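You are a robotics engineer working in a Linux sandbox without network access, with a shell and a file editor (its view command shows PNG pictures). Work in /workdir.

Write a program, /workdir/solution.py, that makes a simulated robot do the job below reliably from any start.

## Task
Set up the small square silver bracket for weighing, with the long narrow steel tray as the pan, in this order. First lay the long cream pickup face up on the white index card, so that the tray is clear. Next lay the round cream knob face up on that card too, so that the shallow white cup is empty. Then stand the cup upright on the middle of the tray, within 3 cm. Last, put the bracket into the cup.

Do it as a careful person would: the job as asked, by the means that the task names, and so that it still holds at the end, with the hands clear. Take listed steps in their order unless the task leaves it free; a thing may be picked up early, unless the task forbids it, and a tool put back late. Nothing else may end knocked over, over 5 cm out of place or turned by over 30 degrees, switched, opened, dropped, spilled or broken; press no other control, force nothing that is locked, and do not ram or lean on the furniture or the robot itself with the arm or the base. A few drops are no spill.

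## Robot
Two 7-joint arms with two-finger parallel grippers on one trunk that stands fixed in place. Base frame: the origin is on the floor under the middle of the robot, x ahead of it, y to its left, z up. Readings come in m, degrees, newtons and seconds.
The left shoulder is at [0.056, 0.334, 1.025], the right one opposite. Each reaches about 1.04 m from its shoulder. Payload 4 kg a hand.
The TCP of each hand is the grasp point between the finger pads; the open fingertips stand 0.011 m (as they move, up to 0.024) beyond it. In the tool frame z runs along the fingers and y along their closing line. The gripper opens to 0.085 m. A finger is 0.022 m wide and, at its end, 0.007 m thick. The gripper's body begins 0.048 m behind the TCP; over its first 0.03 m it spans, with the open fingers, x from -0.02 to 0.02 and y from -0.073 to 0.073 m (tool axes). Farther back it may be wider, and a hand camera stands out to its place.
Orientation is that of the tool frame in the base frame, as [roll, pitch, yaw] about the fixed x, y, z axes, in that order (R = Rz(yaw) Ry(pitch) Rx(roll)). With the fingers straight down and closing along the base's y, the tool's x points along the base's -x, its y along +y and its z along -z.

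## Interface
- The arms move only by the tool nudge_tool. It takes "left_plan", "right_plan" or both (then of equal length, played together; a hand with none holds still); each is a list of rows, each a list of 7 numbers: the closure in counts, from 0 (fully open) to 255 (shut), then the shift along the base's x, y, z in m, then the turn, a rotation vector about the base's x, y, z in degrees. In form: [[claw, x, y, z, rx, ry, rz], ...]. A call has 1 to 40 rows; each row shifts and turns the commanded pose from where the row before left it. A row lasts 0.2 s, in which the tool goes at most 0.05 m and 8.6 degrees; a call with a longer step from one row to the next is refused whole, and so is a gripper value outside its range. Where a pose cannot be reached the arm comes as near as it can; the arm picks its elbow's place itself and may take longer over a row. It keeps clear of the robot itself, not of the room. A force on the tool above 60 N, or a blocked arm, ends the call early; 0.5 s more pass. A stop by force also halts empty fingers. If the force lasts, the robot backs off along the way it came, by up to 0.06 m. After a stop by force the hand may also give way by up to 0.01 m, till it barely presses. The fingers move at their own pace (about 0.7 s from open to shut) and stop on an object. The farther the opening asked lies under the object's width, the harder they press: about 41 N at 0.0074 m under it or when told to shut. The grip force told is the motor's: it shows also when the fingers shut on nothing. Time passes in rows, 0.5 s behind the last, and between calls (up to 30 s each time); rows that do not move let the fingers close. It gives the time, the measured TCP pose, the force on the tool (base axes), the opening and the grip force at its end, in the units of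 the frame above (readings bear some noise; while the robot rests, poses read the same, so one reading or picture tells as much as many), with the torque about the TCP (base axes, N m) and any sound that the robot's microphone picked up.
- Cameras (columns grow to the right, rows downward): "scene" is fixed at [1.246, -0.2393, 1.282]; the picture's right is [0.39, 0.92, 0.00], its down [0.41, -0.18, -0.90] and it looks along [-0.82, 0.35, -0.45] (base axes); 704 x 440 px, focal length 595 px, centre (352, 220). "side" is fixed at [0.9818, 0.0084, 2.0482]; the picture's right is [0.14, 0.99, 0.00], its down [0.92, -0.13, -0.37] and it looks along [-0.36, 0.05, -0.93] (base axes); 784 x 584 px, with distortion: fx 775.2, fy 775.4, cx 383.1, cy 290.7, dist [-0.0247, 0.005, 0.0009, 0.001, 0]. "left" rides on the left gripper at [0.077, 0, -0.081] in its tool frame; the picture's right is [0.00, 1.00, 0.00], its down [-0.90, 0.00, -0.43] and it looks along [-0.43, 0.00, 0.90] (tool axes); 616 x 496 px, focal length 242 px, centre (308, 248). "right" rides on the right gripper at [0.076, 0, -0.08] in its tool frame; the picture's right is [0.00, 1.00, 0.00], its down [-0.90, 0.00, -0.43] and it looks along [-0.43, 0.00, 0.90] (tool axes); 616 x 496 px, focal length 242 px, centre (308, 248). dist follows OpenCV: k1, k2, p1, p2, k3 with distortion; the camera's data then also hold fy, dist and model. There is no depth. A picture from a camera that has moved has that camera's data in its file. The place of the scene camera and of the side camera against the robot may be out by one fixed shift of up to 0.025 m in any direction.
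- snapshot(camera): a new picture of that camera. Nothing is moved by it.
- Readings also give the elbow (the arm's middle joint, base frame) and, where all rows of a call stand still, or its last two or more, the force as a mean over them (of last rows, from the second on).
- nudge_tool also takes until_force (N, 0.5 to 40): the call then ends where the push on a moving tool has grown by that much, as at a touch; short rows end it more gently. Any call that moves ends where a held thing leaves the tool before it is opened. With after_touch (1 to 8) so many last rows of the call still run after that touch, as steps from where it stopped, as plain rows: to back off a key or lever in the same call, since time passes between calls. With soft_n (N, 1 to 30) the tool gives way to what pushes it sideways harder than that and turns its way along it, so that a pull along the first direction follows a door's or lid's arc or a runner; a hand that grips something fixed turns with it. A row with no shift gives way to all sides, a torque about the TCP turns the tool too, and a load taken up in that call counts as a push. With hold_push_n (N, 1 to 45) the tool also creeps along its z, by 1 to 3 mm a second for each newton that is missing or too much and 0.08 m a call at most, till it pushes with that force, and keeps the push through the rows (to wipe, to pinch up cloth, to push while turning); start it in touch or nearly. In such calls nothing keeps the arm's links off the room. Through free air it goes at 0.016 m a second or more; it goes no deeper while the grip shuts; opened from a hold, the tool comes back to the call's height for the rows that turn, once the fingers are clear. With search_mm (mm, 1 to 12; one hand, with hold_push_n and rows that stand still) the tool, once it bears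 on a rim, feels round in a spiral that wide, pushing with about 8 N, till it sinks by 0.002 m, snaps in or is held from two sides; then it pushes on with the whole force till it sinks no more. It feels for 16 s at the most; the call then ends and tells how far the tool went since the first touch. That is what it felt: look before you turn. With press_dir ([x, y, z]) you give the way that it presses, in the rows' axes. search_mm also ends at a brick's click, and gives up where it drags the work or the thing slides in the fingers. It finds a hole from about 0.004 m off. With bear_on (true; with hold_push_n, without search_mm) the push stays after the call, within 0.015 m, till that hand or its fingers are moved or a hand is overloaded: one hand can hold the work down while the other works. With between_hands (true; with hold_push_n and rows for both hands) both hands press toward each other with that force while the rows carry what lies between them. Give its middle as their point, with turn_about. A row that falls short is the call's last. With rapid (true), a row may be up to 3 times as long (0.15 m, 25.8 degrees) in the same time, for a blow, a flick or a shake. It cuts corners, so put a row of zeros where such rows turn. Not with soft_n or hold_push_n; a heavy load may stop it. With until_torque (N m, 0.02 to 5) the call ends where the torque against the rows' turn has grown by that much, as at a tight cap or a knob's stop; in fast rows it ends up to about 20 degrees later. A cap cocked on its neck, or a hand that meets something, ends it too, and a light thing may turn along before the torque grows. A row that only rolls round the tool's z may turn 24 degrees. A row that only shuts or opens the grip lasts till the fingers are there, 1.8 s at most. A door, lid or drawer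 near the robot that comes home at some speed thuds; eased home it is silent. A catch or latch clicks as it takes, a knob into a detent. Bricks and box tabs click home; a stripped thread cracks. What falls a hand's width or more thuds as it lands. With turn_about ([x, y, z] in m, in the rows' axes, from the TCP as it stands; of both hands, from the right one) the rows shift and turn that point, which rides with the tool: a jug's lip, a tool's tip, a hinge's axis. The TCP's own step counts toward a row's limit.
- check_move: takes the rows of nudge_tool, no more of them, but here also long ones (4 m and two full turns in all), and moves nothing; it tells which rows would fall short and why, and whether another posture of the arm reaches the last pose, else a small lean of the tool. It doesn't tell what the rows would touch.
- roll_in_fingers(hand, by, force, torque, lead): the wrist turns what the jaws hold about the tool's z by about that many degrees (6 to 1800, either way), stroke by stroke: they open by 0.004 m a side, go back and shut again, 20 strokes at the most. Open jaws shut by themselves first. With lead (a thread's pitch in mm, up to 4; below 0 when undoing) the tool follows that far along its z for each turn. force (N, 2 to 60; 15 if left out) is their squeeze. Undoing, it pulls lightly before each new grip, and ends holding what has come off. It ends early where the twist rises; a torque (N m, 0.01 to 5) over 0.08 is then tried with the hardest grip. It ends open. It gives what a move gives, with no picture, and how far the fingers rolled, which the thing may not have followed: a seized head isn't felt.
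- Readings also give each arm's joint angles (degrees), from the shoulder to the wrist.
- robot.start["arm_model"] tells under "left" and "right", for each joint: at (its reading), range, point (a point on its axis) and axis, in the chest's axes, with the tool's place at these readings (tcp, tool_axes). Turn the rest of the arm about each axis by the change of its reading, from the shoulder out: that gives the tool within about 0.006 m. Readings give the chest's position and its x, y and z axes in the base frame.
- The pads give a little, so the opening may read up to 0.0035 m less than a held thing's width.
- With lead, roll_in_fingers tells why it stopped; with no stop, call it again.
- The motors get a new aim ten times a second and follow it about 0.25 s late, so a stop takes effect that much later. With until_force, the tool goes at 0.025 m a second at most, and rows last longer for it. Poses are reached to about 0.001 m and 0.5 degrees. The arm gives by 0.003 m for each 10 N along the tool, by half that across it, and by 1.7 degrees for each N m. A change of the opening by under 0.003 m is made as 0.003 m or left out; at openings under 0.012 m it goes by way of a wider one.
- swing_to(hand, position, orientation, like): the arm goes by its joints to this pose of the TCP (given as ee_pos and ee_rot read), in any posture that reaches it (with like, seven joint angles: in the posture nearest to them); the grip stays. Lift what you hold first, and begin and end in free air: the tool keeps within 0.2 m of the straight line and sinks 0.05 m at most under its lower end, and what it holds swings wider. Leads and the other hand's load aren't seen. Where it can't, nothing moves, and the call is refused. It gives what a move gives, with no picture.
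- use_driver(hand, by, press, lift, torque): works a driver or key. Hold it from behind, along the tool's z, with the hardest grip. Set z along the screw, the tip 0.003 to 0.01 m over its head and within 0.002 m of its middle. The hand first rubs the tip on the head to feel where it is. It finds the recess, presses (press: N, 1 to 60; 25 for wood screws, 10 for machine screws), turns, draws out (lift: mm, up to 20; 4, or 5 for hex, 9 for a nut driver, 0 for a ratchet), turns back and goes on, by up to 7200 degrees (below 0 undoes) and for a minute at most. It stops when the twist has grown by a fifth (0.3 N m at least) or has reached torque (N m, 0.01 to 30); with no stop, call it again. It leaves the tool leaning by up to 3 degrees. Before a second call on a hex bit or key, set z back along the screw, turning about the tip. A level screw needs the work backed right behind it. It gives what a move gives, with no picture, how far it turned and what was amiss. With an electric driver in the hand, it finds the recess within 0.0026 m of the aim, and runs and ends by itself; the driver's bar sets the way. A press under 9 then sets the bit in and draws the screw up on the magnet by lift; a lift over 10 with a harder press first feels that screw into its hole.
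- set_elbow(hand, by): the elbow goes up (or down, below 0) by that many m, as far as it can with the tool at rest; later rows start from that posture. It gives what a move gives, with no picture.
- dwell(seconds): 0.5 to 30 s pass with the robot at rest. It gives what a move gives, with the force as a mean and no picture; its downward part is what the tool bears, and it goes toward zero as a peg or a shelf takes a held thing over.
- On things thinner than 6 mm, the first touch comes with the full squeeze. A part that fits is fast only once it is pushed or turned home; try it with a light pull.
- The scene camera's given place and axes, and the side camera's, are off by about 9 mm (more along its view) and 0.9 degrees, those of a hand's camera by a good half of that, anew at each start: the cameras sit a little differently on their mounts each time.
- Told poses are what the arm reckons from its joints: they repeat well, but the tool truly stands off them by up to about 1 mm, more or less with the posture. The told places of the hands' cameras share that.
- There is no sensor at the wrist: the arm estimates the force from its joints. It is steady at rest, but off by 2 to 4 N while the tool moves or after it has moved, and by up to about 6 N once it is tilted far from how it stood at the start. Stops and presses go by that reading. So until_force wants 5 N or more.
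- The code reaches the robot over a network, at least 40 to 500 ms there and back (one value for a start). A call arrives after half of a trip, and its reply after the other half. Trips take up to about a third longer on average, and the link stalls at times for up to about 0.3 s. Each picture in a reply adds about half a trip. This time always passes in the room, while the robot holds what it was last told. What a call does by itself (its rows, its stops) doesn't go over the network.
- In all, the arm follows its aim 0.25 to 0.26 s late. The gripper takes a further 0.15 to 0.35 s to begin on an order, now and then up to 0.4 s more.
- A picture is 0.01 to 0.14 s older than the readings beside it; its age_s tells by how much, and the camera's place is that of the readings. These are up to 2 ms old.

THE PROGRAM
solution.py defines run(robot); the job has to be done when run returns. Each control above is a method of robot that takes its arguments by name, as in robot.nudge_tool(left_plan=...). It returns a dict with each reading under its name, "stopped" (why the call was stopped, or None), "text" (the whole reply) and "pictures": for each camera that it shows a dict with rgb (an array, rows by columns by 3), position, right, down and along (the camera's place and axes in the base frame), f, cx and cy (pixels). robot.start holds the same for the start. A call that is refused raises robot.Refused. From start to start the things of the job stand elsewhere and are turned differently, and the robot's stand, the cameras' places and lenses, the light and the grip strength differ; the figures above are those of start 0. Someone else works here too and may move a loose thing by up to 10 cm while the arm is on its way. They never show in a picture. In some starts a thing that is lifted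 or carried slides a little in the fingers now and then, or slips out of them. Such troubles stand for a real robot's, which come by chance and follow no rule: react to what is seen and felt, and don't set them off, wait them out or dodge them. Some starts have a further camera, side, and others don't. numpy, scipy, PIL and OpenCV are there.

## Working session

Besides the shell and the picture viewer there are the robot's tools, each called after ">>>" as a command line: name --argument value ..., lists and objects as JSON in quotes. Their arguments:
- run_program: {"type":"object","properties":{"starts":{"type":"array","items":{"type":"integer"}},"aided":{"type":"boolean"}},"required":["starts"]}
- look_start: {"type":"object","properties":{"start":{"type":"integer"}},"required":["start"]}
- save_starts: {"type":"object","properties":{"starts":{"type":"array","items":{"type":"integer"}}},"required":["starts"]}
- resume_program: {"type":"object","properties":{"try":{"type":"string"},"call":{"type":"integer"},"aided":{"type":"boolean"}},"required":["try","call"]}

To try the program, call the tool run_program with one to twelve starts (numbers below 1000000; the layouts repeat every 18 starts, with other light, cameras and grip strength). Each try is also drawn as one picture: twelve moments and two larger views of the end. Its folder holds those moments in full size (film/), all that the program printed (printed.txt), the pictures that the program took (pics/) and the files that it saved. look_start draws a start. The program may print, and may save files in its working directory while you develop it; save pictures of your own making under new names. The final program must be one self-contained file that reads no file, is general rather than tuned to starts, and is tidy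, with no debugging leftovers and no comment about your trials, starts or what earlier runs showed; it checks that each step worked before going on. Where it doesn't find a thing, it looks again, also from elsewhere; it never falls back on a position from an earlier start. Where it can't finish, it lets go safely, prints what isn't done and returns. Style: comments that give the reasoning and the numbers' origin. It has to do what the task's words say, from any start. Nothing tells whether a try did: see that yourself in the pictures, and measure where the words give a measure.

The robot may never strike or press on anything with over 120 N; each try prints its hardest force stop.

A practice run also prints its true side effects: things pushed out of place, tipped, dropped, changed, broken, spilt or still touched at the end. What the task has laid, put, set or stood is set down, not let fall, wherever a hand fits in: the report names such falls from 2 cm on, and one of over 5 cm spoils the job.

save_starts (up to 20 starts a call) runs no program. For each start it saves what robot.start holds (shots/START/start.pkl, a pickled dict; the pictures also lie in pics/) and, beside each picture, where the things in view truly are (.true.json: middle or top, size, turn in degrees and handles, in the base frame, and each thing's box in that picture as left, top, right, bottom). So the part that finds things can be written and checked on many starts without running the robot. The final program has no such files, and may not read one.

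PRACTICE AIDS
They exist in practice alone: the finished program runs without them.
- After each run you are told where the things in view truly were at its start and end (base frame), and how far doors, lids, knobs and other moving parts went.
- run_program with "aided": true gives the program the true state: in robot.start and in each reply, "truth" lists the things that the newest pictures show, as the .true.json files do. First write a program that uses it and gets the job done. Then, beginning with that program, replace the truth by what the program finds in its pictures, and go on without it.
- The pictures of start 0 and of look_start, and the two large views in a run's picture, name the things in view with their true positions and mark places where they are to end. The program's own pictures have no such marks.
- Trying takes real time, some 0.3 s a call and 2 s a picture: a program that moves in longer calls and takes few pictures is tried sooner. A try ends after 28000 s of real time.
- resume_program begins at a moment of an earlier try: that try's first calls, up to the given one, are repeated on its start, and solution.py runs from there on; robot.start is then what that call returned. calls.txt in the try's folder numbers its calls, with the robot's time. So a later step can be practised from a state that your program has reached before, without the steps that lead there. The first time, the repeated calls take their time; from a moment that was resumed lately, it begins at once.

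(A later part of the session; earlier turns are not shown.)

```bash
cd /workdir; ls; wc -l src/*.py src_v3/*.py; ls runs | tail -20
```

```text
dev
pics
runs
shots
solution.py
src
src_v1
src_v2
src_v3
start0
    71 src/a_head.py
   197 src/b_view.py
   252 src/c_find.py
   154 src/d_scene.py
   296 src/e_plan.py
    89 src/f_arms.py
   391 src/g_job.py
    71 src_v3/a_head.py
   197 src_v3/b_view.py
   220 src_v3/c_find.py
   149 src_v3/d_scene.py
   270 src_v3/e_plan.py
    89 src_v3/f_arms.py
   383 src_v3/g_job.py
  2829 total
020_start2052
020_start2056
020_start21
020_start22
020_start6
020_start777778
021_start6
022_start21
023_start21
024_start21
025_start12
026_start21
027_start3000
027_start3001
027_start3002
027_start3003
027_start3004
027_start3005
027_start3006
027_start3007
```

```bash
cd /workdir; cat src/a_head.py src/b_view.py src/c_find.py
```

```text
"""Set up the bracket for weighing.

The pickup and then the knob go onto the index card, the emptied cup onto the
middle of the tray, and the bracket into the cup.

Everything is found with the two hand cameras, which are first calibrated
against the bench. Each thing is looked at again right before it is gripped,
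and each step is checked in a picture; a step that does not hold is redone.

Lengths are in m and angles in degrees, in the robot's base frame.
"""
import contextlib
import copy
import itertools
import math
from dataclasses import dataclass, replace

import cv2
import numpy as np
from scipy.optimize import least_squares, minimize
from scipy.spatial.transform import Rotation

HANDS = ("left", "right")
SIDE = {"left": 1, "right": -1}         # sign of y on each hand's side
UP = np.array([0.0, 0.0, 1.0])


class Trouble(Exception):
    """An attempt went wrong; the job goes on from a fresh look."""


def turn2(angle):
    c, s = math.cos(math.radians(angle)), math.sin(math.radians(angle))
    return np.array([[c, -s], [s, c]])


def wrap(angle, period=360.0):
    return (angle + period / 2) % period - period / 2


def at_height(xy, z):
    xy = np.asarray(xy, float)
    return np.concatenate([xy, np.broadcast_to(np.asarray(z, float)[..., None],
                                               xy.shape[:-1] + (1,))], axis=-1)


# ------------------------------------------------------------------ the gripper

FINGER_HALF_WIDTH = 0.011
WIDEST = 0.0852


def tip_reach(opening):
    """How far the fingertips stand beyond the TCP: 11 mm when open and 24 mm at
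    the most. They swing on an arc of 57 mm, measured by touching a bench."""
    return math.sqrt(0.057 ** 2 - (opening / 2 - 0.006) ** 2) - 0.0331


def claw_counts(opening):
    """The closure for an opening; each count takes 0.337 mm off it."""
    return int(np.clip(round((WIDEST - opening) / 0.000337), 0, 255))


def tool_axes(heading, lean):
    """Tool axes (as columns) with a level closing line. The camera's side of
    the hand faces `heading`, and the fingers lean that way from straight down,
    which raises the camera and brings the wrist back toward the shoulder."""
    turn = Rotation.from_euler("yz", [-lean, heading], degrees=True)
    return turn.as_matrix() * [1.0, -1.0, -1.0]


# ------------------------------------------------------------------ pictures

class View:
    """A hand camera's picture, with the place that it was taken from."""

    def __init__(self, hand, picture, tcp, axes, opening):
        self.hand, self.tcp, self.axes, self.opening = hand, tcp, axes, opening
        self.rgb = np.ascontiguousarray(picture["rgb"])
        # Brightness, cream tint, and where the picture is burnt out all around. On
        # a log scale, so that an edge is as strong in shade as in light.
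        logs = np.log(self.rgb.astype(np.float32) + 20)
        light = logs @ np.float32([0.3, 0.59, 0.11])
        burnt = shrink(blur(light, 0.7) > np.percentile(light, 99.5) - 0.05, 1)
        self.tones = np.dstack([light, logs[..., 0] - logs[..., 2], burnt]).astype(np.float32)
        self.f = picture["f"]
        # OpenCV counts from the first pixel's middle, the camera from its corner.
        self.centre = np.array([picture["cx"], picture["cy"]]) - 0.5
        self.told_eye = np.array(picture["position"], float)
        self.told_frame = np.array([picture[k] for k in ("right", "down", "along")], float).T
        self.correct(np.zeros(6))

    def placed(self, mount):
        """The camera's place and axes, given its mount's error: a shift and a
        turn (radians), both in the camera's own axes."""
        return (self.told_eye + self.told_frame @ mount[:3],
                self.told_frame @ cv2.Rodrigues(np.array(mount[3:]))[0])

    def correct(self, mount):
        self.eye, self.frame = self.placed(mount)
        self.open_sight = np.ones(self.rgb.shape[:2], np.uint8)     # 0 where the sight is blocked
        self._hide_gripper()

    def pixels(self, points):
        local = (points - self.eye) @ self.frame
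        return self.centre + self.f * local[..., :2] / np.maximum(local[..., 2:], 1e-3)

    def _hide(self, corners):
        outline = np.clip(self.pixels(corners), -5000, 5000).astype(np.int32)
        cv2.fillConvexPoly(self.open_sight, cv2.convexHull(outline), 0)

    def _hide_gripper(self):
        tip, gap = tip_reach(self.opening), self.opening / 2
        # Cross-sections (z, inner y, outer y, half width) from a fingertip back
        # to the gripper's body, 1 to 2 mm larger than the parts.
        cuts = [(tip + 0.002, gap - 0.001, gap + 0.010, 0.012),
                (tip - 0.018, gap - 0.001, gap + 0.016, 0.013),
                (tip - 0.040, gap - 0.002, gap + 0.030, 0.018),
                (-0.050, 0.0, 0.075, 0.022), (-0.075, 0.0, 0.075, 0.040)]
        for sign, pair in itertools.product((1, -1), zip(cuts, cuts[1:])):
            corners = np.array([(x, sign * y, z) for z, inner, outer, half in pair
                                for y in (inner, outer) for x in (half, -half)])
            self._hide(self.tcp + corners @ self.axes.T)

    def behind(self, things):
        """A copy in which all that these things cover counts as out of sight."""
        view = copy.copy(self)
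        view.open_sight = self.open_sight.copy()
        for thing in things:
            view._hide(thing.hull(0.003))
        return view

    def from_above(self, grid, z, image):
        """A layer of the picture redrawn on a level grid at height z, and where it is valid."""
        uv = self.pixels(at_height(grid.points, z)).astype(np.float32)
        return (cv2.remap(image, uv, None, cv2.INTER_LINEAR, borderMode=cv2.BORDER_REPLICATE),
                cv2.remap(self.open_sight, uv, None, cv2.INTER_NEAREST) > 0)


class Grid:
    """A level raster around a point; rows run along x and columns along y."""

    def __init__(self, middle, half_size, cell):
        self.cell = cell
        half = np.ceil(np.broadcast_to(half_size, 2) / cell).astype(int)
        self.origin = np.asarray(middle, float) - half * cell
        self.shape = tuple(2 * half + 1)
        self.points = self.place(np.moveaxis(np.indices(self.shape), 0, -1))

    def place(self, index):
        return self.origin + np.asarray(index) * self.cell


def blur(image, sigma):
    return cv2.GaussianBlur(image, (0, 0), sigma)


def shrink(mask, cells):
    return cv2.erode(mask.astype(np.uint8), np.ones((2 * cells + 1,) * 2, np.uint8),
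                     borderValue=0) > 0


# ------------------------------------------------------------------ calibration

# The stretch in front of the robot that the hands can see and, in part, reach.
BENCH_MIDDLE, BENCH_HALF_SIZE = (0.72, 0.0), (0.32, 0.62)


def texture(view, grid, z):
    """Fine detail of the plane at height z, whatever the exposure."""
    image, valid = view.from_above(grid, z, view.tones[..., 0])
    return blur(image, 1.0) - blur(image, 4.0), valid


def rough_bench_height(views):
    """The height at which the redrawn pictures agree best. The cells are as
    coarse as the cameras' errors, so that those do not matter yet."""
    grid = Grid(BENCH_MIDDLE, BENCH_HALF_SIZE, 0.006)

    def agreement(z):
        layers = np.array([np.clip(detail, -0.1, 0.1) * shrink(valid, 3)
                           for detail, valid in (texture(v, grid, z) for v in views)])
        return (layers.sum(0) ** 2).sum() / (layers ** 2).sum()

    # The bench lies somewhere under the fingertips of the lowest view.
    lowest = min(v.tcp[2] for v in views)
    return max(np.arange(lowest - 0.45, lowest - 0.04, 0.008), key=agreement)


def matched_spots(views, z, cell, search):
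    """Spots of the bench seen in two views: (first, second, ray, ray) for each
    pair of views, with the rays in the cameras' axes."""
    grid, patch = Grid(BENCH_MIDDLE, BENCH_HALF_SIZE, cell), 8
    layers = [texture(v, grid, z) for v in views]
    usable = [shrink(valid, patch + search) for _, valid in layers]
    pairs = []
    for i, first in enumerate(views):
        corners = cv2.goodFeaturesToTrack(layers[i][0], 150, 1e-4, 12, blockSize=7,
                                          mask=usable[i].astype(np.uint8))
        corners = [] if corners is None else corners[:, 0, ::-1].astype(int)
        for j in range(i + 1, len(views)):
            found = []
            for r, c in corners:
                if not usable[j][r, c]:
                    continue
                wide = patch + search
                fit = cv2.matchTemplate(
                    layers[j][0][r - wide:r + wide + 1, c - wide:c + wide + 1],
                    layers[i][0][r - patch:r + patch + 1, c - patch:c + patch + 1],
                    cv2.TM_CCOEFF_NORMED)
                a, b = np.unravel_index(fit.argmax(), fit.shape)
                if fit[a, b] > 0.6 and 0 < a < 2 * search and 0 < b < 2 * search:
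                    found.append([(r, c), (r - search + a + summit(fit[a - 1:a + 2, b]),
                                           c - search + b + summit(fit[a, b - 1:b + 2]))])
            if found:
                spots = at_height(grid.place(found), z)
                pairs.append((first, views[j], (spots[:, 0] - first.eye) @ first.frame,
                              (spots[:, 1] - views[j].eye) @ views[j].frame))
    return pairs


def summit(three):
    """Offset of the top of the parabola through three samples."""
    return 0.5 * (three[2] - three[0]) / max(2 * three[1] - three[0] - three[2], 1e-9)


def calibrate(views, bench=None):
    """Each hand camera's mount error and, unless it is given, the bench's height:
    the values with which rays to one spot from different poses meet on one level
    plane. Returns them with the number of spots that agree to 1 mm."""
    for view in views:
        view.correct(np.zeros(6))
    guess = np.zeros(12) if bench else np.append(np.zeros(12), rough_bench_height(views))
    # The mounts are known to about 5 mm and 0.5 degrees.
    spread = np.tile([0.005] * 3 + [math.radians(0.5)] * 3, 2)

    def mounts(values):
        return dict(zip(HANDS, values[:12].reshape(2, 6)))

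    def height(values):
        return bench or values[12]

    def gaps(values, pairs):
        placed = {view: view.placed(mounts(values)[view.hand]) for view in views}

        def landing(view, rays):
            eye, frame = placed[view]
            rays = rays @ frame.T
            return eye[:2] + rays[:, :2] * (height(values) - eye[2]) / rays[:, 2:]

        return np.concatenate([landing(a, ray_a) - landing(b, ray_b)
                               for a, b, ray_a, ray_b in pairs])

    # Coarse to fine. The Cauchy loss sheds spots that lie above the bench or
    # have been moved between two pictures.
    for cell, search, scatter in ((0.003, 10, 0.003), (0.0015, 4, 0.001), (0.0012, 3, 0.0004)):
        pairs = matched_spots(views, height(guess), cell, search)
        if not pairs:
            return mounts(guess), height(guess), 0
        guess = least_squares(
            lambda values: np.append(gaps(values, pairs) / scatter, 0.5 * values[:12] / spread),
            guess, loss="cauchy", x_scale=0.005, max_nfev=40).x
        for view in views:
            view.correct(mounts(guess)[view.hand])
    agreeing = int((np.linalg.norm(gaps(guess, pairs), axis=1) < 0.001).sum())
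    return mounts(guess), height(guess), agreeing


# ------------------------------------------------------------------ the things

# Measured sizes. Each thing's own x runs along its longer side.
CARD_HALF = np.array([0.0635, 0.038])
TRAY_HALF, TRAY_HEIGHT, TRAY_FLOOR, TRAY_WALL = np.array([0.165, 0.035]), 0.012, 0.004, 0.006
CUP_RADIUS, CUP_HEIGHT, CUP_FLOOR, CUP_WALL = 0.0455, 0.030, 0.004, 0.003
PICKUP_HALF, COVER_HALF, PICKUP_HEIGHT = np.array([0.042, 0.0105]), np.array([0.035, 0.009]), 0.015
KNOB_RADIUS, KNOB_HEIGHT = 0.012, 0.012
BRACKET_HALF, BRACKET_HEIGHT = np.array([0.012, 0.0107]), 0.0035

KINDS = ("card", "tray", "cup", "pickup", "knob", "bracket")    # vessels before their contents
# A thing's form is its kind, but for a knob that has fallen on its side or on its skirt.
FALLEN = ("tipped knob", "upturned knob")
ROUND = ("cup", "knob", "upturned knob")

# Half size and corner radius of each form's footprint, and its height.
SHAPES = {"card": (CARD_HALF, 0.0, 0.0), "tray": (TRAY_HALF, 0.005, TRAY_HEIGHT),
          "cup": (CUP_RADIUS, CUP_RADIUS, CUP_HEIGHT),
          "pickup": (PICKUP_HALF, PICKUP_HALF[1], PICKUP_HEIGHT),
          "knob": (KNOB_RADIUS, KNOB_RADIUS, KNOB_HEIGHT),
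          "upturned knob": (KNOB_RADIUS, KNOB_RADIUS, KNOB_HEIGHT),
          "tipped knob": (KNOB_RADIUS, KNOB_RADIUS, 2 * KNOB_RADIUS),
          "bracket": (BRACKET_HALF, 0.0, BRACKET_HEIGHT)}


def kind_of(form):
    return form.split()[-1]


def period(form):
    """The turn after which a form that is not round looks the same again."""
    return 360 if form == "tipped knob" else 180


@dataclass(frozen=True, eq=False)
class Thing:
    form: str
    xy: np.ndarray
    yaw: float
    base: float             # height of its underside
    score: float = 0.0      # the share of its outline that the pictures bear out
    seen: float = 0.0       # and the share that was in sight

    @property
    def kind(self):
        return kind_of(self.form)

    @property
    def top(self):
        return self.base + SHAPES[self.form][2]

    def local(self, xy):
        return (np.asarray(xy) - self.xy) @ turn2(self.yaw)

    def world(self, xy):
        return self.xy + np.asarray(xy) @ turn2(self.yaw).T

    def outside(self, xy):
        """How far points lie outside its footprint; below 0 within it."""
        half, corner, _ = SHAPES[self.form]
        over = np.abs(self.local(xy)) - half + corner
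        return np.linalg.norm(np.maximum(over, 0), axis=-1) + np.minimum(over.max(-1), 0) - corner

    def off_solid(self, xy):
        """Like outside(), but of a vessel only the wall is in the way."""
        distance = self.outside(xy)
        wall = {"tray": TRAY_WALL, "cup": CUP_WALL}.get(self.kind)
        return distance if wall is None else np.maximum(distance, -distance - wall)

    def rim(self, margin=0.0):
        """Points around its footprint's corners."""
        half, corner, _ = SHAPES[self.form]
        angles = np.radians(np.arange(7.5, 360, 15))
        ways = np.column_stack([np.cos(angles), np.sin(angles)])
        return self.world(np.sign(ways) * (half - corner) + ways * (corner + margin))

    def hull(self, margin=0.0):
        return np.vstack([at_height(self.rim(margin), z) for z in (self.base, self.top)])


def edge(points, normals, z, weight, sure):
    """Part of an outline, as rows of four complex numbers: the point (x + iy),
    its height, and what it asks of the two layers of edge_field(). The weight is
    above 0 where the inside is the brighter side, and `sure` tells how far that
    can be relied on; for the rest, any edge that runs the right way will do."""
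    return np.column_stack([points, np.full(len(points), z),
                            normals * weight * sure / len(points),
                            normals ** 2 * abs(weight) * (1 - sure) / len(points)])


def spun(edges, yaw):
    return edges * np.exp(1j * math.radians(yaw) * np.array([1, 0, 1, 2]))


def flat(values):
    """Complex numbers as pairs of reals along the last axis, for OpenCV."""
    return np.ascontiguousarray(values, np.complex64).view(np.float32)


def mirrored(edges):
    """Edges and their twins half a turn away, sharing their weight."""
    return np.vstack([edges, spun(edges, 180)]) * [1, 1, 0.5, 0.5]


def arc(radius, z, weight, sure=1.0, middle=0.0, span=360.0):
    count = max(8, int(radius * math.radians(span) / 0.002))
    normals = np.exp(1j * np.radians(span * ((np.arange(count) + 0.5) / count - 0.5)))
    return edge(middle + radius * normals, normals, z, weight, sure)


def line(start, end, z, weight, sure=1.0):
    """A straight edge, with the inside on its left."""
    count = max(6, int(abs(end - start) / 0.002))
    normal = -1j * (end - start) / abs(end - start)
    return edge(np.linspace(start, end, count), np.full(count, normal), z, weight, sure)


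def sides(half, z, weight, sure=1.0, corner=0.0, ends=False):
    """The two long sides of a rectangle, or its two ends, short of the corners."""
    (along, across), normal = (half[::-1], 1) if ends else (half, 1j)
    start, end = (normal * complex(across, sign * (along - corner)) for sign in (-1, 1))
    return mirrored(line(start, end, z, weight, sure))


def outline(*edges):
    edges = np.vstack(edges)
    edges[:, 2:] /= np.abs(edges[:, 2:]).sum()
    return edges


# The ends of long things weigh more than their length would give them, or any
# straight edge would pass for them. Bare metal is brighter or darker than what
# lies beside it, depending on what it mirrors.
OUTLINES = {
    "card": outline(sides(CARD_HALF, 0, 1), sides(CARD_HALF, 0, 1, ends=True)),
    # The rolled rim shines as a line 3 mm wide, and the floor is lighter than the wall.
    "tray": outline(*[sides(TRAY_HALF - inset, z, weight * share, 1.0, 0.008, ends)
                      for inset, z, weight in ((0, TRAY_HEIGHT, 1), (0.003, TRAY_HEIGHT, -0.6),
                                               (TRAY_WALL, TRAY_FLOOR, 0.7))
                      for ends, share in ((False, 1), (True, 0.6))]),
    "cup": outline(arc(CUP_RADIUS + 0.0004, CUP_HEIGHT, 1, 0.5),
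                   arc(CUP_RADIUS - CUP_WALL, CUP_HEIGHT, -0.7)),
    # A cream cover with six poles, 10.4 mm apart, on a black plate with two ears.
    "pickup": outline(
        sides(COVER_HALF, PICKUP_HEIGHT, 0.8, 0.3, corner=COVER_HALF[1]),
        mirrored(arc(0.0093, PICKUP_HEIGHT, 1, 0.3, 0.026, 180)),
        *[arc(0.0024, PICKUP_HEIGHT, -0.1, 0.3, 0.0104 * (k - 2.5)) for k in range(6)],
        mirrored(arc(0.0105, 0.001, -0.7, 1.0, 0.032, 160))),
    # The knob's face as it lies in the cup: skirt, dark hollow, socket and bore.
    "knob": outline(arc(KNOB_RADIUS, KNOB_HEIGHT, 0.5, 0.3), arc(0.0084, KNOB_HEIGHT, -1),
                    arc(0.0048, KNOB_HEIGHT, 0.5), arc(0.002, KNOB_HEIGHT, -0.3)),
    "upturned knob": outline(arc(KNOB_RADIUS, 0.001, 1, 0.0), arc(0.0083, KNOB_HEIGHT, 1, 0.7)),
    # Its skirt is toward +x: the two flanks, and the upper edges of cap and skirt.
    "tipped knob": outline(line(-0.0055 - 0.0085j, 0.003 - 0.0098j, 0.01, 1, 0.0),
                           line(0.003 + 0.0098j, -0.0055 + 0.0085j, 0.01, 1, 0.0),
                           line(-0.0073 + 0.006j, -0.0073 - 0.006j, 0.015, 1, 0.0),
                           line(0.0038 - 0.011j, 0.0038 + 0.011j, 0.019, 1.5, 0.3)),
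    "bracket": outline(sides(BRACKET_HALF, BRACKET_HEIGHT, 1, 0.3, 0.002),
                       sides(BRACKET_HALF, BRACKET_HEIGHT, 1, 0.3, 0.002, ends=True),
                       arc(0.003, BRACKET_HEIGHT, -1.4)),
}


def edge_field(views, grid, z):
    """The edges on the plane at height z, in two complex layers of size up to 1:
    the way in which it gets darker, and the way across any edge of brightness or
    colour, its angle doubled so that both senses agree. Also how well each cell is
    seen. Near views count more in the mean, and burnt-out places hardly at all."""
    total, weights = np.zeros(grid.shape + (2,), np.complex64), np.zeros(grid.shape, np.float32)
    seen = np.zeros(grid.shape, np.float32)
    for view in views:
        tones, valid = view.from_above(grid, z, view.tones)
        if not valid.any():
            continue
        tones = blur(tones, max(0.5, 0.0005 / grid.cell))
        along_x, along_y = np.gradient(tones[..., :2], grid.cell, axis=(0, 1))
        slopes = along_x + 1j * along_y
        darker, across = -slopes[..., 0], (slopes ** 2).sum(2)
        # An edge counts half at 4 % a millimetre, well over the bench's grain.
        darker /= np.abs(darker) + 40
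        across /= np.abs(across) + 40 * np.sqrt(np.abs(across)) + 1e-6
        weight = valid * (1 - 0.9 * tones[..., 2]) / (
            ((grid.points - view.eye[:2]) ** 2).sum(2) + (view.eye[2] - z) ** 2)
        total += np.dstack([darker, across]) * weight[..., None]
        weights += weight
        seen = np.maximum(seen, valid * (1 - 0.5 * tones[..., 2]))
    return total / np.maximum(weights, 1e-6)[..., None], seen


def levels(form):
    """An outline's edges, height by height."""
    edges = OUTLINES[form]
    return {z: edges[edges[:, 1] == z] for z in np.unique(edges[:, 1].real)}


def candidates(form, views, base, middle, half_size):
    """The three best (xy, yaw) of an outline, tried at every cell and turn."""
    radius = np.abs(OUTLINES[form][:, 0]).max()
    cell = 0.002 if radius > 0.05 else 0.0015
    pad = int(radius / cell) + 2
    grid = Grid(middle, np.add(half_size, pad * cell), cell)
    fields = [(edges, flat(edge_field(views, grid, base + z)[0]))
              for z, edges in levels(form).items()]
    # Between two turns that are tried, the outline's far end moves by two cells.
    yaws = [0.0] if form in ROUND else np.arange(0, period(form), math.degrees(2 * cell / radius))
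    best, best_yaw = -1.0, 0.0
    for yaw in yaws:
        score = 0.0
        for edges, field in fields:
            edges = spun(edges, yaw)
            cells = np.rint(flat(edges[:, :1]) / cell).astype(int) + pad
            kernel = np.zeros((2 * pad + 1, 2 * pad + 1, 4), np.float32)
            np.add.at(kernel, tuple(cells.T), flat(edges[:, 2:]))
            score = score + cv2.matchTemplate(field, kernel, cv2.TM_CCORR)
        best_yaw, best = np.where(score > best, yaw, best_yaw), np.maximum(score, best)
    found = []
    for _ in range(3):
        r, c = np.unravel_index(best.argmax(), best.shape)
        found.append((grid.place((r + pad, c + pad)), float(best_yaw[r, c])))
        best[max(r - 3, 0):r + 4, max(c - 3, 0):c + 4] = -1
    return found


def fitted(form, views, base, xy, yaw):
    """The outline settled onto the pictures' edges from a pose near the right one."""
    points = spun(OUTLINES[form], yaw)[:, :1]
    grid = Grid(xy, np.abs(flat(points)).max(0) + 0.012, 0.0005)
    fields = []
    for z, edges in levels(form).items():
        field, seen = edge_field(views, grid, base + z)
        fields.append((edges, flat(field), seen))

    def pose(step):     # each of the three steps moves the outline by about a millimetre
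        turned = 0.0 if form in ROUND else math.degrees(0.001 * step[2] / np.abs(points).max())
        return xy + 0.001 * step[:2], yaw + turned

    def fit(step):
        (place, angle), score, share = pose(step), 0.0, 0.0
        for edges, field, seen in fields:
            edges = spun(edges, angle)
            cells = (place + flat(edges[:, :1]) - grid.origin) / grid.cell
            cells = cells[None, :, ::-1].astype(np.float32)
            score += (cv2.remap(field, cells, None, cv2.INTER_LINEAR)[0] * flat(edges[:, 2:])).sum()
            share += cv2.remap(seen, cells, None, cv2.INTER_LINEAR)[0] @ np.abs(edges[:, 2:]).sum(1)
        return score, share

    step = minimize(lambda step: -fit(step)[0], np.zeros(3), method="Nelder-Mead",
                    options={"initial_simplex": np.vstack([np.zeros(3), np.eye(3)]),
                             "xatol": 0.05, "fatol": 1e-3}).x
    return Thing(form, *pose(step), base, *fit(step))
```

```bash
cd /workdir; cat src/d_scene.py src/e_plan.py
```

```text
# ------------------------------------------------------------------ the scene

# A fit counts from here on. The things themselves score 0.55 to 0.9 in clear
# views; each limit lies above what other edges on the bench give that outline.
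ENOUGH = {"card": 0.62, "tray": 0.42, "cup": 0.4, "pickup": 0.42, "knob": 0.42, "bracket": 0.55,
          "upturned knob": 0.5, "tipped knob": 0.45}
CLUTTER_HEIGHT = 0.02       # allowed for small things that are not part of the job
MOVED = 0.11                # someone else may move a thing by up to 10 cm


class Scene:
    """Where the things were last seen, and where the bench is bare."""

    def __init__(self):
        self.bench = 0.0                # its height, once that has been measured
        self.things = {}
        self.missing = set(KINDS)       # those that the last search did not find
        self.grid = Grid(BENCH_MIDDLE, BENCH_HALF_SIZE, 0.003)
        self.bare = self.off_clutter = np.zeros(self.grid.shape)

    def rests(self, kind):
        """What a thing may rest on other than the bench, uppermost first, each
        with the height of the thing's underside there."""
        # The cup is wider than the tray, so it stands on the tray's rim.
        floors = {"card": {}, "tray": {}, "cup": {"tray": TRAY_HEIGHT}}.get(
            kind, {"cup": CUP_FLOOR, "tray": TRAY_FLOOR})
        return [(self.things[name], self.things[name].base + floor)
                for name, floor in floors.items() if name in self.things]

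    def base_at(self, kind, xy):
        return next((base for vessel, base in self.rests(kind) if vessel.outside(xy) < 0),
                    self.bench)

    def fits(self, form, views, middle, half_size):
        """The best few fits in an area, on the bench and in the vessels."""
        kind, areas = kind_of(form), [(self.bench, middle, half_size)]
        for vessel, base in self.rests(kind):
            low = np.maximum(vessel.rim().min(0), np.subtract(middle, half_size))
            high = np.minimum(vessel.rim().max(0), np.add(middle, half_size))
            if np.all(low < high):
                areas.append((base, (low + high) / 2, (high - low) / 2))
        return [fitted(form, views, self.base_at(kind, xy), xy, yaw)
                for area in areas for xy, yaw in candidates(form, views, *area)]

    def find(self, kind, views, anywhere=False):
        """The thing as the views show it, or None. It is sought where it was last
        seen, then as far as it may have been moved, or else anywhere."""
        known, rated = self.things.get(kind), []
        if kind in ("card", "tray"):
            covers = [self.things[name] for name in ("cup", "pickup") if name in self.things]
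            views = [view.behind(covers) for view in views]
        if known:
            # With a long thing's ends out of sight, any place along its sides fits,
            # so each millimetre from the last place costs 0.01.
            stayed = max(self.fits(kind, views, known.xy, 0.006)
                         + [fitted(kind, views, self.base_at(kind, known.xy), known.xy, known.yaw)],
                         key=lambda fit: fit.score - 10 * np.linalg.norm(fit.xy - known.xy) * fit.seen)
            # Where a thing is expected, a third of its outline will do, and a
            # quarter of that may be washed out by glare.
            rating = stayed.score / max(stayed.seen, 0.35)
            if rating > ENOUGH[kind] + 0.15:
                return stayed
            rated.append((rating / 0.75, stayed))
        area = (BENCH_MIDDLE, BENCH_HALF_SIZE) if anywhere else (known.xy, MOVED)
        # Elsewhere, what is hidden counts half against a fit.
        rated += [(2 * fit.score / (1 + fit.seen), fit) for fit in self.fits(kind, views, *area)]
        if kind == "knob" and known:
            views = [view.behind(thing for thing in self.others(kind) if thing.kind in ("pickup", "bracket"))
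                     for view in views]
            rated += [(fit.score, fit) for form in FALLEN for fit in self.fits(form, views, known.xy, MOVED)]
        rating, best = max(rated, key=lambda pair: pair[0] - ENOUGH[pair[1].form])
        return best if rating >= ENOUGH[best.form] else None

    def search(self, kinds, views):
        """Find these things anew, vessels before what may lie in them."""
        for kind in [kind for kind in KINDS if kind in kinds]:
            thing = self.find(kind, views, anywhere=True)
            if thing:
                self.things[kind] = thing
                self.missing.discard(kind)
            else:
                self.missing.add(kind)

    def survey(self, views):
        self.search(KINDS, views)
        self._map_clutter(views)

    def _map_clutter(self, views):
        """Bare bench is what has no strong edge and the bench's own colour."""
        plain, count = np.zeros(self.grid.shape), np.zeros(self.grid.shape)
        row = self.things["tray"].xy[0] if "tray" in self.things else BENCH_MIDDLE[0]
        for view in views:
            image, valid = view.from_above(self.grid, self.bench, blur(view.rgb, 1.0))
            image = np.log(image.astype(np.float32) + 20)
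            light = image.mean(2)
            # Most of what is seen beyond the tray is bench, and none of it floor.
            sample = valid & (self.grid.points[..., 0] > row)
            if not sample.any():
                continue
            tint = image - light[..., None]
            plain += (valid & (np.hypot(*np.gradient(light)) < 0.08)
                      & (np.abs(light - np.median(light[sample])) < 0.55)
                      & (np.linalg.norm(tint - np.median(tint[sample], 0), axis=2) < 0.09))
            count += valid
        plain = plain > count / 2

        def distance_within(mask):
            return cv2.distanceTransform(mask.astype(np.uint8), cv2.DIST_L2, 5) * self.grid.cell

        # Specks and stains are thinner than three cells.
        plain = cv2.morphologyEx(plain.astype(np.uint8), cv2.MORPH_CLOSE, np.ones((3, 3))) > 0
        self.bare = distance_within(np.pad(plain[1:-1, 1:-1], 1))
        for thing in self.things.values():
            # A thing is smeared over the plane by about its height.
            plain |= thing.outside(self.grid.points) < 0.008 + thing.top - self.bench
        self.off_clutter = distance_within(plain | (count == 0))

    def lookup(self, layer, xy):
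        cells = np.rint((xy - self.grid.origin) / self.grid.cell).astype(int)
        cells = np.clip(cells, 0, np.array(self.grid.shape) - 1)
        return layer[cells[..., 0], cells[..., 1]]

    def others(self, kind):
        """The job's things that may be in this one's way."""
        return [thing for thing in self.things.values() if thing.kind not in (kind, "card")]

    def clearance(self, points, kind):
        """The room that points have to the job's other things and to clutter. Heights
        are known three times as well as places, so room above counts threefold."""
        xy, z = points[..., :2], points[..., 2]
        room = np.full(z.shape, 0.05)
        for thing in self.others(kind):
            room = np.minimum(room, np.maximum(thing.off_solid(xy), 3 * (z - thing.top)))
        above = z - self.bench - CLUTTER_HEIGHT
        return room, np.maximum(self.lookup(self.off_clutter, xy), 3 * above)

    def ground(self, xy, kind, margin):
        """The height of whatever else lies within `margin` of each point."""
        top = self.bench + CLUTTER_HEIGHT * (self.lookup(self.off_clutter, xy) < margin)
        for thing in self.others(kind):
            top = np.maximum(top, np.where(thing.outside(xy) < margin, thing.top, self.bench))
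        return top

    def bare_spots(self, kind):
        """Places 3 cm apart with bare bench around the thing, and room for the
        fingers where they stand out beyond it."""
        points = self.grid.points[::10, ::10].reshape(-1, 2)
        room = np.min([self.lookup(self.bare, points)]
                      + [thing.outside(points) for thing in self.things.values()
                         if thing.kind != kind], axis=0)
        needed = np.max(SHAPES[kind][0]) + (0.013 if kind == "pickup" else 0.028)
        return [Spot(xy, self.bench) for xy in points[room > needed]]


# ------------------------------------------------------------------ planning

HOVER = 0.075       # back along the fingers from a grip, to look with open fingers
GAP = 0.008         # between each pad and the thing, before a grip and after it
# Room under a carried thing. It is kept small, so that a thing that slips has
# under 5 cm to fall. The pickup's ends and the cup's far side may hang lower.
CARRY_ROOM = {"pickup": 0.012, "knob": 0.008, "cup": 0.016, "bracket": 0.007}


@dataclass(frozen=True, eq=False)
class Pose:
    tcp: np.ndarray
    heading: float
    lean: float

    @property
    def axes(self):
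        return tool_axes(self.heading, self.lean)

    def back(self, distance):
        return replace(self, tcp=self.tcp - distance * self.axes[:, 2])

    def up(self, height):
        return replace(self, tcp=self.tcp + height * UP)

    def out(self, distance):
        return replace(self, tcp=self.tcp + [distance, 0, 0])

    def rows_to(self, goal, step):
        """How many rows it takes to a goal, at `step` and 7 degrees a row."""
        turn = math.hypot(goal.heading - self.heading, goal.lean - self.lean)
        return math.ceil(max(np.linalg.norm(goal.tcp - self.tcp) / step, turn / 7, 1))

    def line_to(self, goal, rows):
        # Headings are not wrapped, so the wrist never turns through its end stop.
        return [Pose(*values) for values in zip(
            *(np.linspace(a, b, rows + 1)[1:] for a, b in (
                (self.tcp, goal.tcp), (self.heading, goal.heading), (self.lean, goal.lean))))]


def turned(offsets, headings):
    """Points (..., 3) turned about z by each heading: (headings, ..., 3)."""
    turns = Rotation.from_euler("z", np.reshape(headings, (-1, 1)), degrees=True).as_matrix()
    return np.einsum("nij,...j->n...i", turns, offsets)


class Reach:
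    """What an arm can reach, from its model: the wrist has to lie within the
    length of upper arm and forearm from the shoulder."""

    def __init__(self, start, hand):
        model = start["arm_model"][hand]
        shoulder, elbow, wrist = np.array(model["point"])[[1, 3, 5]]
        self.shoulder = start["chest position"] + shoulder @ np.array(start["chest axes"])
        self.length = np.linalg.norm(elbow - shoulder) + np.linalg.norm(wrist - elbow)
        self.hand_length = np.linalg.norm(model["tcp"] - wrist)

    def bearing(self, xy):
        way = np.asarray(xy)[..., :2] - self.shoulder[:2]
        return np.degrees(np.arctan2(way[..., 1], way[..., 0]))

    def spare(self, tcps, ways):
        """Length left in the arm with the fingers pointing these ways, keeping 15 mm
        so that the elbow stays bent."""
        wrists = tcps - self.hand_length * ways
        return self.length - 0.015 - np.linalg.norm(wrists - self.shoulder, axis=-1)


@dataclass(frozen=True, eq=False)
class Grip:
    """A way to hold a thing. Unless there is a `flip`, the lean stays the same
    from picking up to setting down, so the thing stays level."""
    form: str
    lean: float
    width: float            # between the pads
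    toe: float              # the fingertips' lowest corner above the thing's underside
    depth: float            # and under the height at which the pads bear on it
    tcp: np.ndarray         # the TCP from the middle of its underside, at heading 0
    yaw: float = 0.0        # the thing's yaw less the heading
    gap: float = GAP
    flip: float = 0.0       # the change of lean that turns a fallen knob over
    cost: float = 0.0

    @property
    def kind(self):
        return kind_of(self.form)

    @property
    def opening(self):
        return min(self.width + 2 * self.gap, WIDEST)

    @property
    def landed(self):
        """The grip after its flip. The knob then stands on an edge, with its middle
        about 11 mm up, and settles into its next form when it is let go."""
        if not self.flip:
            return self
        lever = self.tcp - SHAPES[self.form][2] / 2 * UP
        return replace(self, form="knob" if self.form == "tipped knob" else "tipped knob", flip=0,
                       lean=self.lean + self.flip,
                       tcp=Rotation.from_euler("y", -self.flip, degrees=True).apply(lever) + 0.011 * UP)

    def pose(self, xy, base, heading):
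        return Pose(at_height(xy, base) + turned(self.tcp, heading)[0], heading, self.lean)

    def fingers(self):
        """Points on the gripper's body and in the space that the fingers sweep as they
        close, from the same origin as `tcp`. A finger is 7 mm thick at its end and
        twice that from 20 mm up."""
        tip = tip_reach(self.width)
        points = [(x * FINGER_HALF_WIDTH, sign * y, tip - up)
                  for up, thick in ((0, 0.007), (0.01, 0.007), (0.02, 0.015), (0.04, 0.025))
                  for y in np.linspace(self.width / 2, self.opening / 2 + thick, 5)
                  for x in (-1, 0, 1) for sign in (1, -1)]
        points += [(x, y, z) for x, z in ((-0.02, -0.048), (0.02, -0.048), (-0.045, -0.1), (0.09, -0.07))
                   for y in np.linspace(-0.073, 0.073, 7)]
        return self.tcp + np.array(points) @ tool_axes(0, self.lean).T


def pinch(form, lean, width, toe, contact, ahead=0.0, aside=0.0, cost=0.0, **more):
    """The grip whose pads bear on a thing at the height `contact`, with the thing's
    middle so far ahead of them and to their left. Upright fingers cost least."""
    sin, cos, depth = math.sin(math.radians(lean)), math.cos(math.radians(lean)), contact - toe
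    # At that height the leaning pad spans from `rear` to `front` of its lowest corner.
    rear = -depth * sin / cos
    front = min(depth * cos / max(sin, 1e-6), (2 * FINGER_HALF_WIDTH - depth * sin) / cos)
    corner = np.array([-(rear + front) / 2 - ahead, -aside, toe])
    tcp = corner - tool_axes(0, lean) @ [-FINGER_HALF_WIDTH, 0, tip_reach(width)]
    return Grip(form, lean, width, toe, depth, tcp, cost=cost + (lean / 20) ** 2, **more)


def grips(form):
    """The ways to hold a thing, cheapest first: deep grips and wide gaps cost least."""
    leans = range(0, 41 if form == "pickup" else 36, 5)
    if form == "pickup":
        # Across the cover or, failing that, by its round ends, over the ears. Low down,
        # or from above the tray's rim where that is in the way.
        above_rim = TRAY_HEIGHT - TRAY_FLOOR + 0.0012
        ways = [dict(width=2 * half, toe=toe, contact=(toe + PICKUP_HEIGHT) / 2, yaw=yaw,
                     cost=cost + 1.5 * (toe == above_rim))
                for half, yaw, low, cost in ((COVER_HALF[1], 0, 0.004, 0), (COVER_HALF[0], 90, 0.005, 3))
                for toe in (low, above_rim)]
    elif form == "knob":
        # By the skirt, which is its widest part and on top.
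        ways = [dict(width=2 * KNOB_RADIUS, toe=toe, contact=KNOB_HEIGHT - 0.001, gap=gap,
                     ahead=ahead, cost=(gap < GAP) + 200 * abs(ahead) + 200 * (toe - 0.003))
                for gap in (GAP, 0.004) for ahead in (0, -0.005, 0.005) for toe in (0.003, 0.009)]
    elif form in FALLEN:
        # It topples into its next form once it is tilted past its edge: that takes 25
        # degrees from its side and 65 from its skirt. Where there is no room for the
        # leans that this calls for, it is first moved as it lies.
        hold, flips = {
            "tipped knob": (dict(width=2 * KNOB_RADIUS, contact=0.011), {0: 55, 180: -55}),
            "upturned knob": (dict(width=0.02, contact=0.006), {180: -75})}[form]
        ways = [dict(hold, toe=0.003, yaw=yaw, gap=gap, flip=share * flip, cost=(gap < GAP) + 12 * (1 - share))
                for yaw, flip in flips.items() for share in (1, 0) for gap in (GAP, 0.004)]
        leans = range(0, 61, 5)
    elif form == "cup":
        # It is wider than the gripper opens, so by its wall, which is curved and
        # keeps the flat pads 5 mm apart.
        ways = [dict(width=0.005, toe=0.011, contact=0.022,
                     aside=sign * (CUP_RADIUS - CUP_WALL / 2)) for sign in (1, -1)]
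    else:
        # With the fingertips just off the bench. Its two bent edges are best, as the
        # others are mere sheet if it lies on its back. Jaws that come askew may miss,
        # but in a tight place they at least nudge it round for the next attempt.
        ways = [dict(width=2 * half, toe=0.0008, contact=0.002, yaw=yaw + askew, ahead=ahead,
                     gap=gap + 0.0002 * abs(askew),
                     cost=cost + (gap < GAP) + 150 * abs(ahead) + abs(askew) / 5)
                for half, yaw, cost in ((BRACKET_HALF[0], 90, 0), (BRACKET_HALF[1], 0, 0.8))
                for askew in (0, -20, 20) for ahead in (0, -0.007, 0.007) for gap in (GAP, 0.004)]
        # Upright pads ride up over so thin a thing; leaning ones catch it with a corner.
        leans = range(15, 46, 5)
    # Beyond these leans the camera or the wrist comes too near the bench.
    return sorted((pinch(form, lean, **way) for way in ways for lean in leans
                   if -20 <= lean + way.get("flip", 0) <= 60), key=lambda grip: grip.cost)


@dataclass(frozen=True, eq=False)
class Spot:
    """A place for a thing; with no yaw it may be turned any way."""
    xy: np.ndarray
    base: float
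    yaw: float = None
    cost: float = 0.0


@dataclass(frozen=True, eq=False)
class Plan:
    hand: str
    grip: Grip
    pick_heading: float
    spot: Spot
    place_heading: float
    cost: float


class Planner:
    def __init__(self, scene, reach):
        self.scene, self.reach = scene, reach
        self.failed = []        # plans whose grip or look did not work

    def stance(self, hand, grip, spots):
        """The cheapest (cost, spot, heading) for a hand to be at one of the spots
        with this grip. The cost is infinite where it can't."""
        reach, options = self.reach[hand], []
        for spot in spots:
            # The last joint turns 175 degrees either way from the arm's bearing.
            bearing = float(reach.bearing(spot.xy))
            swings = (np.arange(-120, 121, 15) if spot.yaw is None else
                      wrap(spot.yaw - grip.yaw + np.arange(0, 360, period(grip.form)) - bearing))
            options += [(spot, bearing + swing, spot.cost + (swing / 150) ** 2)
                        for swing in swings if abs(swing) <= 135]
        if not options:
            return math.inf, None, None
        origins = np.array([at_height(spot.xy, spot.base) for spot, _, _ in options])
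        headings, cost = (np.array([option[k] for option in options]) for k in (1, 2))
        tcps = origins + turned(grip.tcp, headings)
        ways = turned(tool_axes(0, grip.lean)[:, 2], headings)
        spare = reach.spare(np.array([tcps, tcps + 0.05 * UP, tcps - HOVER * ways]), ways).min(0)
        room, clutter = (values.min(1) for values in self.scene.clearance(
            origins[:, None] + turned(grip.fingers(), headings), grip.kind))
        # Places are known to about 2 mm; with less room than that the fingers may land on
        # something. Clutter is mapped more roughly, so it is only shunned.
        cost = (cost + np.clip(1 - spare / 0.02, 0, 1) + np.clip(1 - room / 0.008, 0, 1)
                + 10 * (room < 0.002) + 2 * np.clip(1 - clutter / 0.008, 0, 1))
        cost[spare < 0] = math.inf
        best = int(cost.argmin())
        return cost[best], options[best][0], options[best][1]

    def direct(self, thing, spots):
        """The best way for one hand to take a thing to one of the spots, if any."""
        here = [Spot(thing.xy, thing.base, None if thing.form in ROUND else thing.yaw)]
        best = None
        for grip, hand in itertools.product(grips(thing.form), HANDS):
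            if best and grip.cost >= best.cost:
                break
            pick_cost, _, pick_heading = self.stance(hand, grip, here)
            # After a failure another side, lean or hand is tried, which also changes the glare.
            pick_cost += sum((plan.grip.yaw == grip.yaw)
                             + (plan.hand == hand and abs(plan.grip.lean - grip.lean) < 10)
                             for plan in self.failed if plan.grip.kind == grip.kind)
            if grip.cost + pick_cost < (best.cost if best else math.inf):
                place_cost, spot, place_heading = self.stance(hand, grip.landed, spots)
                cost = grip.cost + pick_cost + place_cost
                if cost < (best.cost if best else math.inf):
                    best = Plan(hand, grip, pick_heading, spot, place_heading, cost)
        return best

    def best(self, thing, spots):
        """The next move toward the spots, and whether it ends there. Where no
        hand reaches both places well, the thing goes by way of the bare bench."""
        plan = self.direct(thing, spots)
        best, final = plan, True
        second_grip_cost = 3.0
        total = plan.cost if plan else math.inf
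        if total > second_grip_cost + 1:
            def farther_shoulder(spot):
                return max(np.linalg.norm(spot.xy - r.shoulder[:2]) for r in self.reach.values())

            for stop in sorted(self.scene.bare_spots(thing.kind), key=farther_shoulder)[:6]:
                first = self.direct(thing, [stop])
                if first is None or np.linalg.norm(stop.xy - thing.xy) < 0.05:
                    continue
                second = self.direct(replace(thing, xy=stop.xy, base=stop.base,
                                             yaw=first.place_heading + first.grip.yaw), spots)
                if second and first.cost + second.cost + second_grip_cost < total:
                    best, final, total = first, False, first.cost + second.cost + second_grip_cost
        return best, final

    def route(self, hand, grip, start, goal):
        """The poses by which to carry a thing, always just over what lies on the way.
        A thing that slips is best off low over bare bench, so the way may bend out
        from the robot; the one with the least area under it is taken."""
        # The thing's underside and the fingers, in the tool's axes.
        underside = at_height(flat(spun(OUTLINES[grip.form], grip.yaw)[::4, :1]), 0.0)
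        load = (np.vstack([underside, grip.fingers()]) - grip.tcp) @ tool_axes(0, grip.lean)
        routes = []
        for first, last in itertools.product((0, 0.07, 0.12), repeat=2):
            corners = [start, start.out(first), goal.out(last), goal]
            line = [start] + [pose for a, b in zip(corners, corners[1:])
                              for pose in a.line_to(b, a.rows_to(b, 0.018))]
            tcps, axes = np.array([pose.tcp for pose in line]), np.array([pose.axes for pose in line])
            loads = load @ axes.transpose(0, 2, 1)
            ground = self.scene.ground(tcps[:, None, :2] + loads[..., :2], grip.kind, 0.012)
            heights = (ground - loads[..., 2]).max(1) + CARRY_ROOM[grip.kind]
            # Climb by 8 mm a row. The arm rounds its path by about a row, so each
            # height holds a row longer.
            apart = np.abs(np.subtract.outer(*[np.arange(len(line))] * 2))
            tcps[:, 2] = (heights - 0.008 * np.maximum(apart - 1, 0)).max(1)
            area = (tcps[:, 2] + loads[..., 2].min(1) - self.scene.bench).sum()
            too_far = self.reach[hand].spare(tcps, axes[..., 2]).min() < 0
            routes.append(((too_far, area), [replace(pose, tcp=tcp) for pose, tcp in zip(line, tcps)]))
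        return min(routes, key=lambda route: route[0])[1]
```

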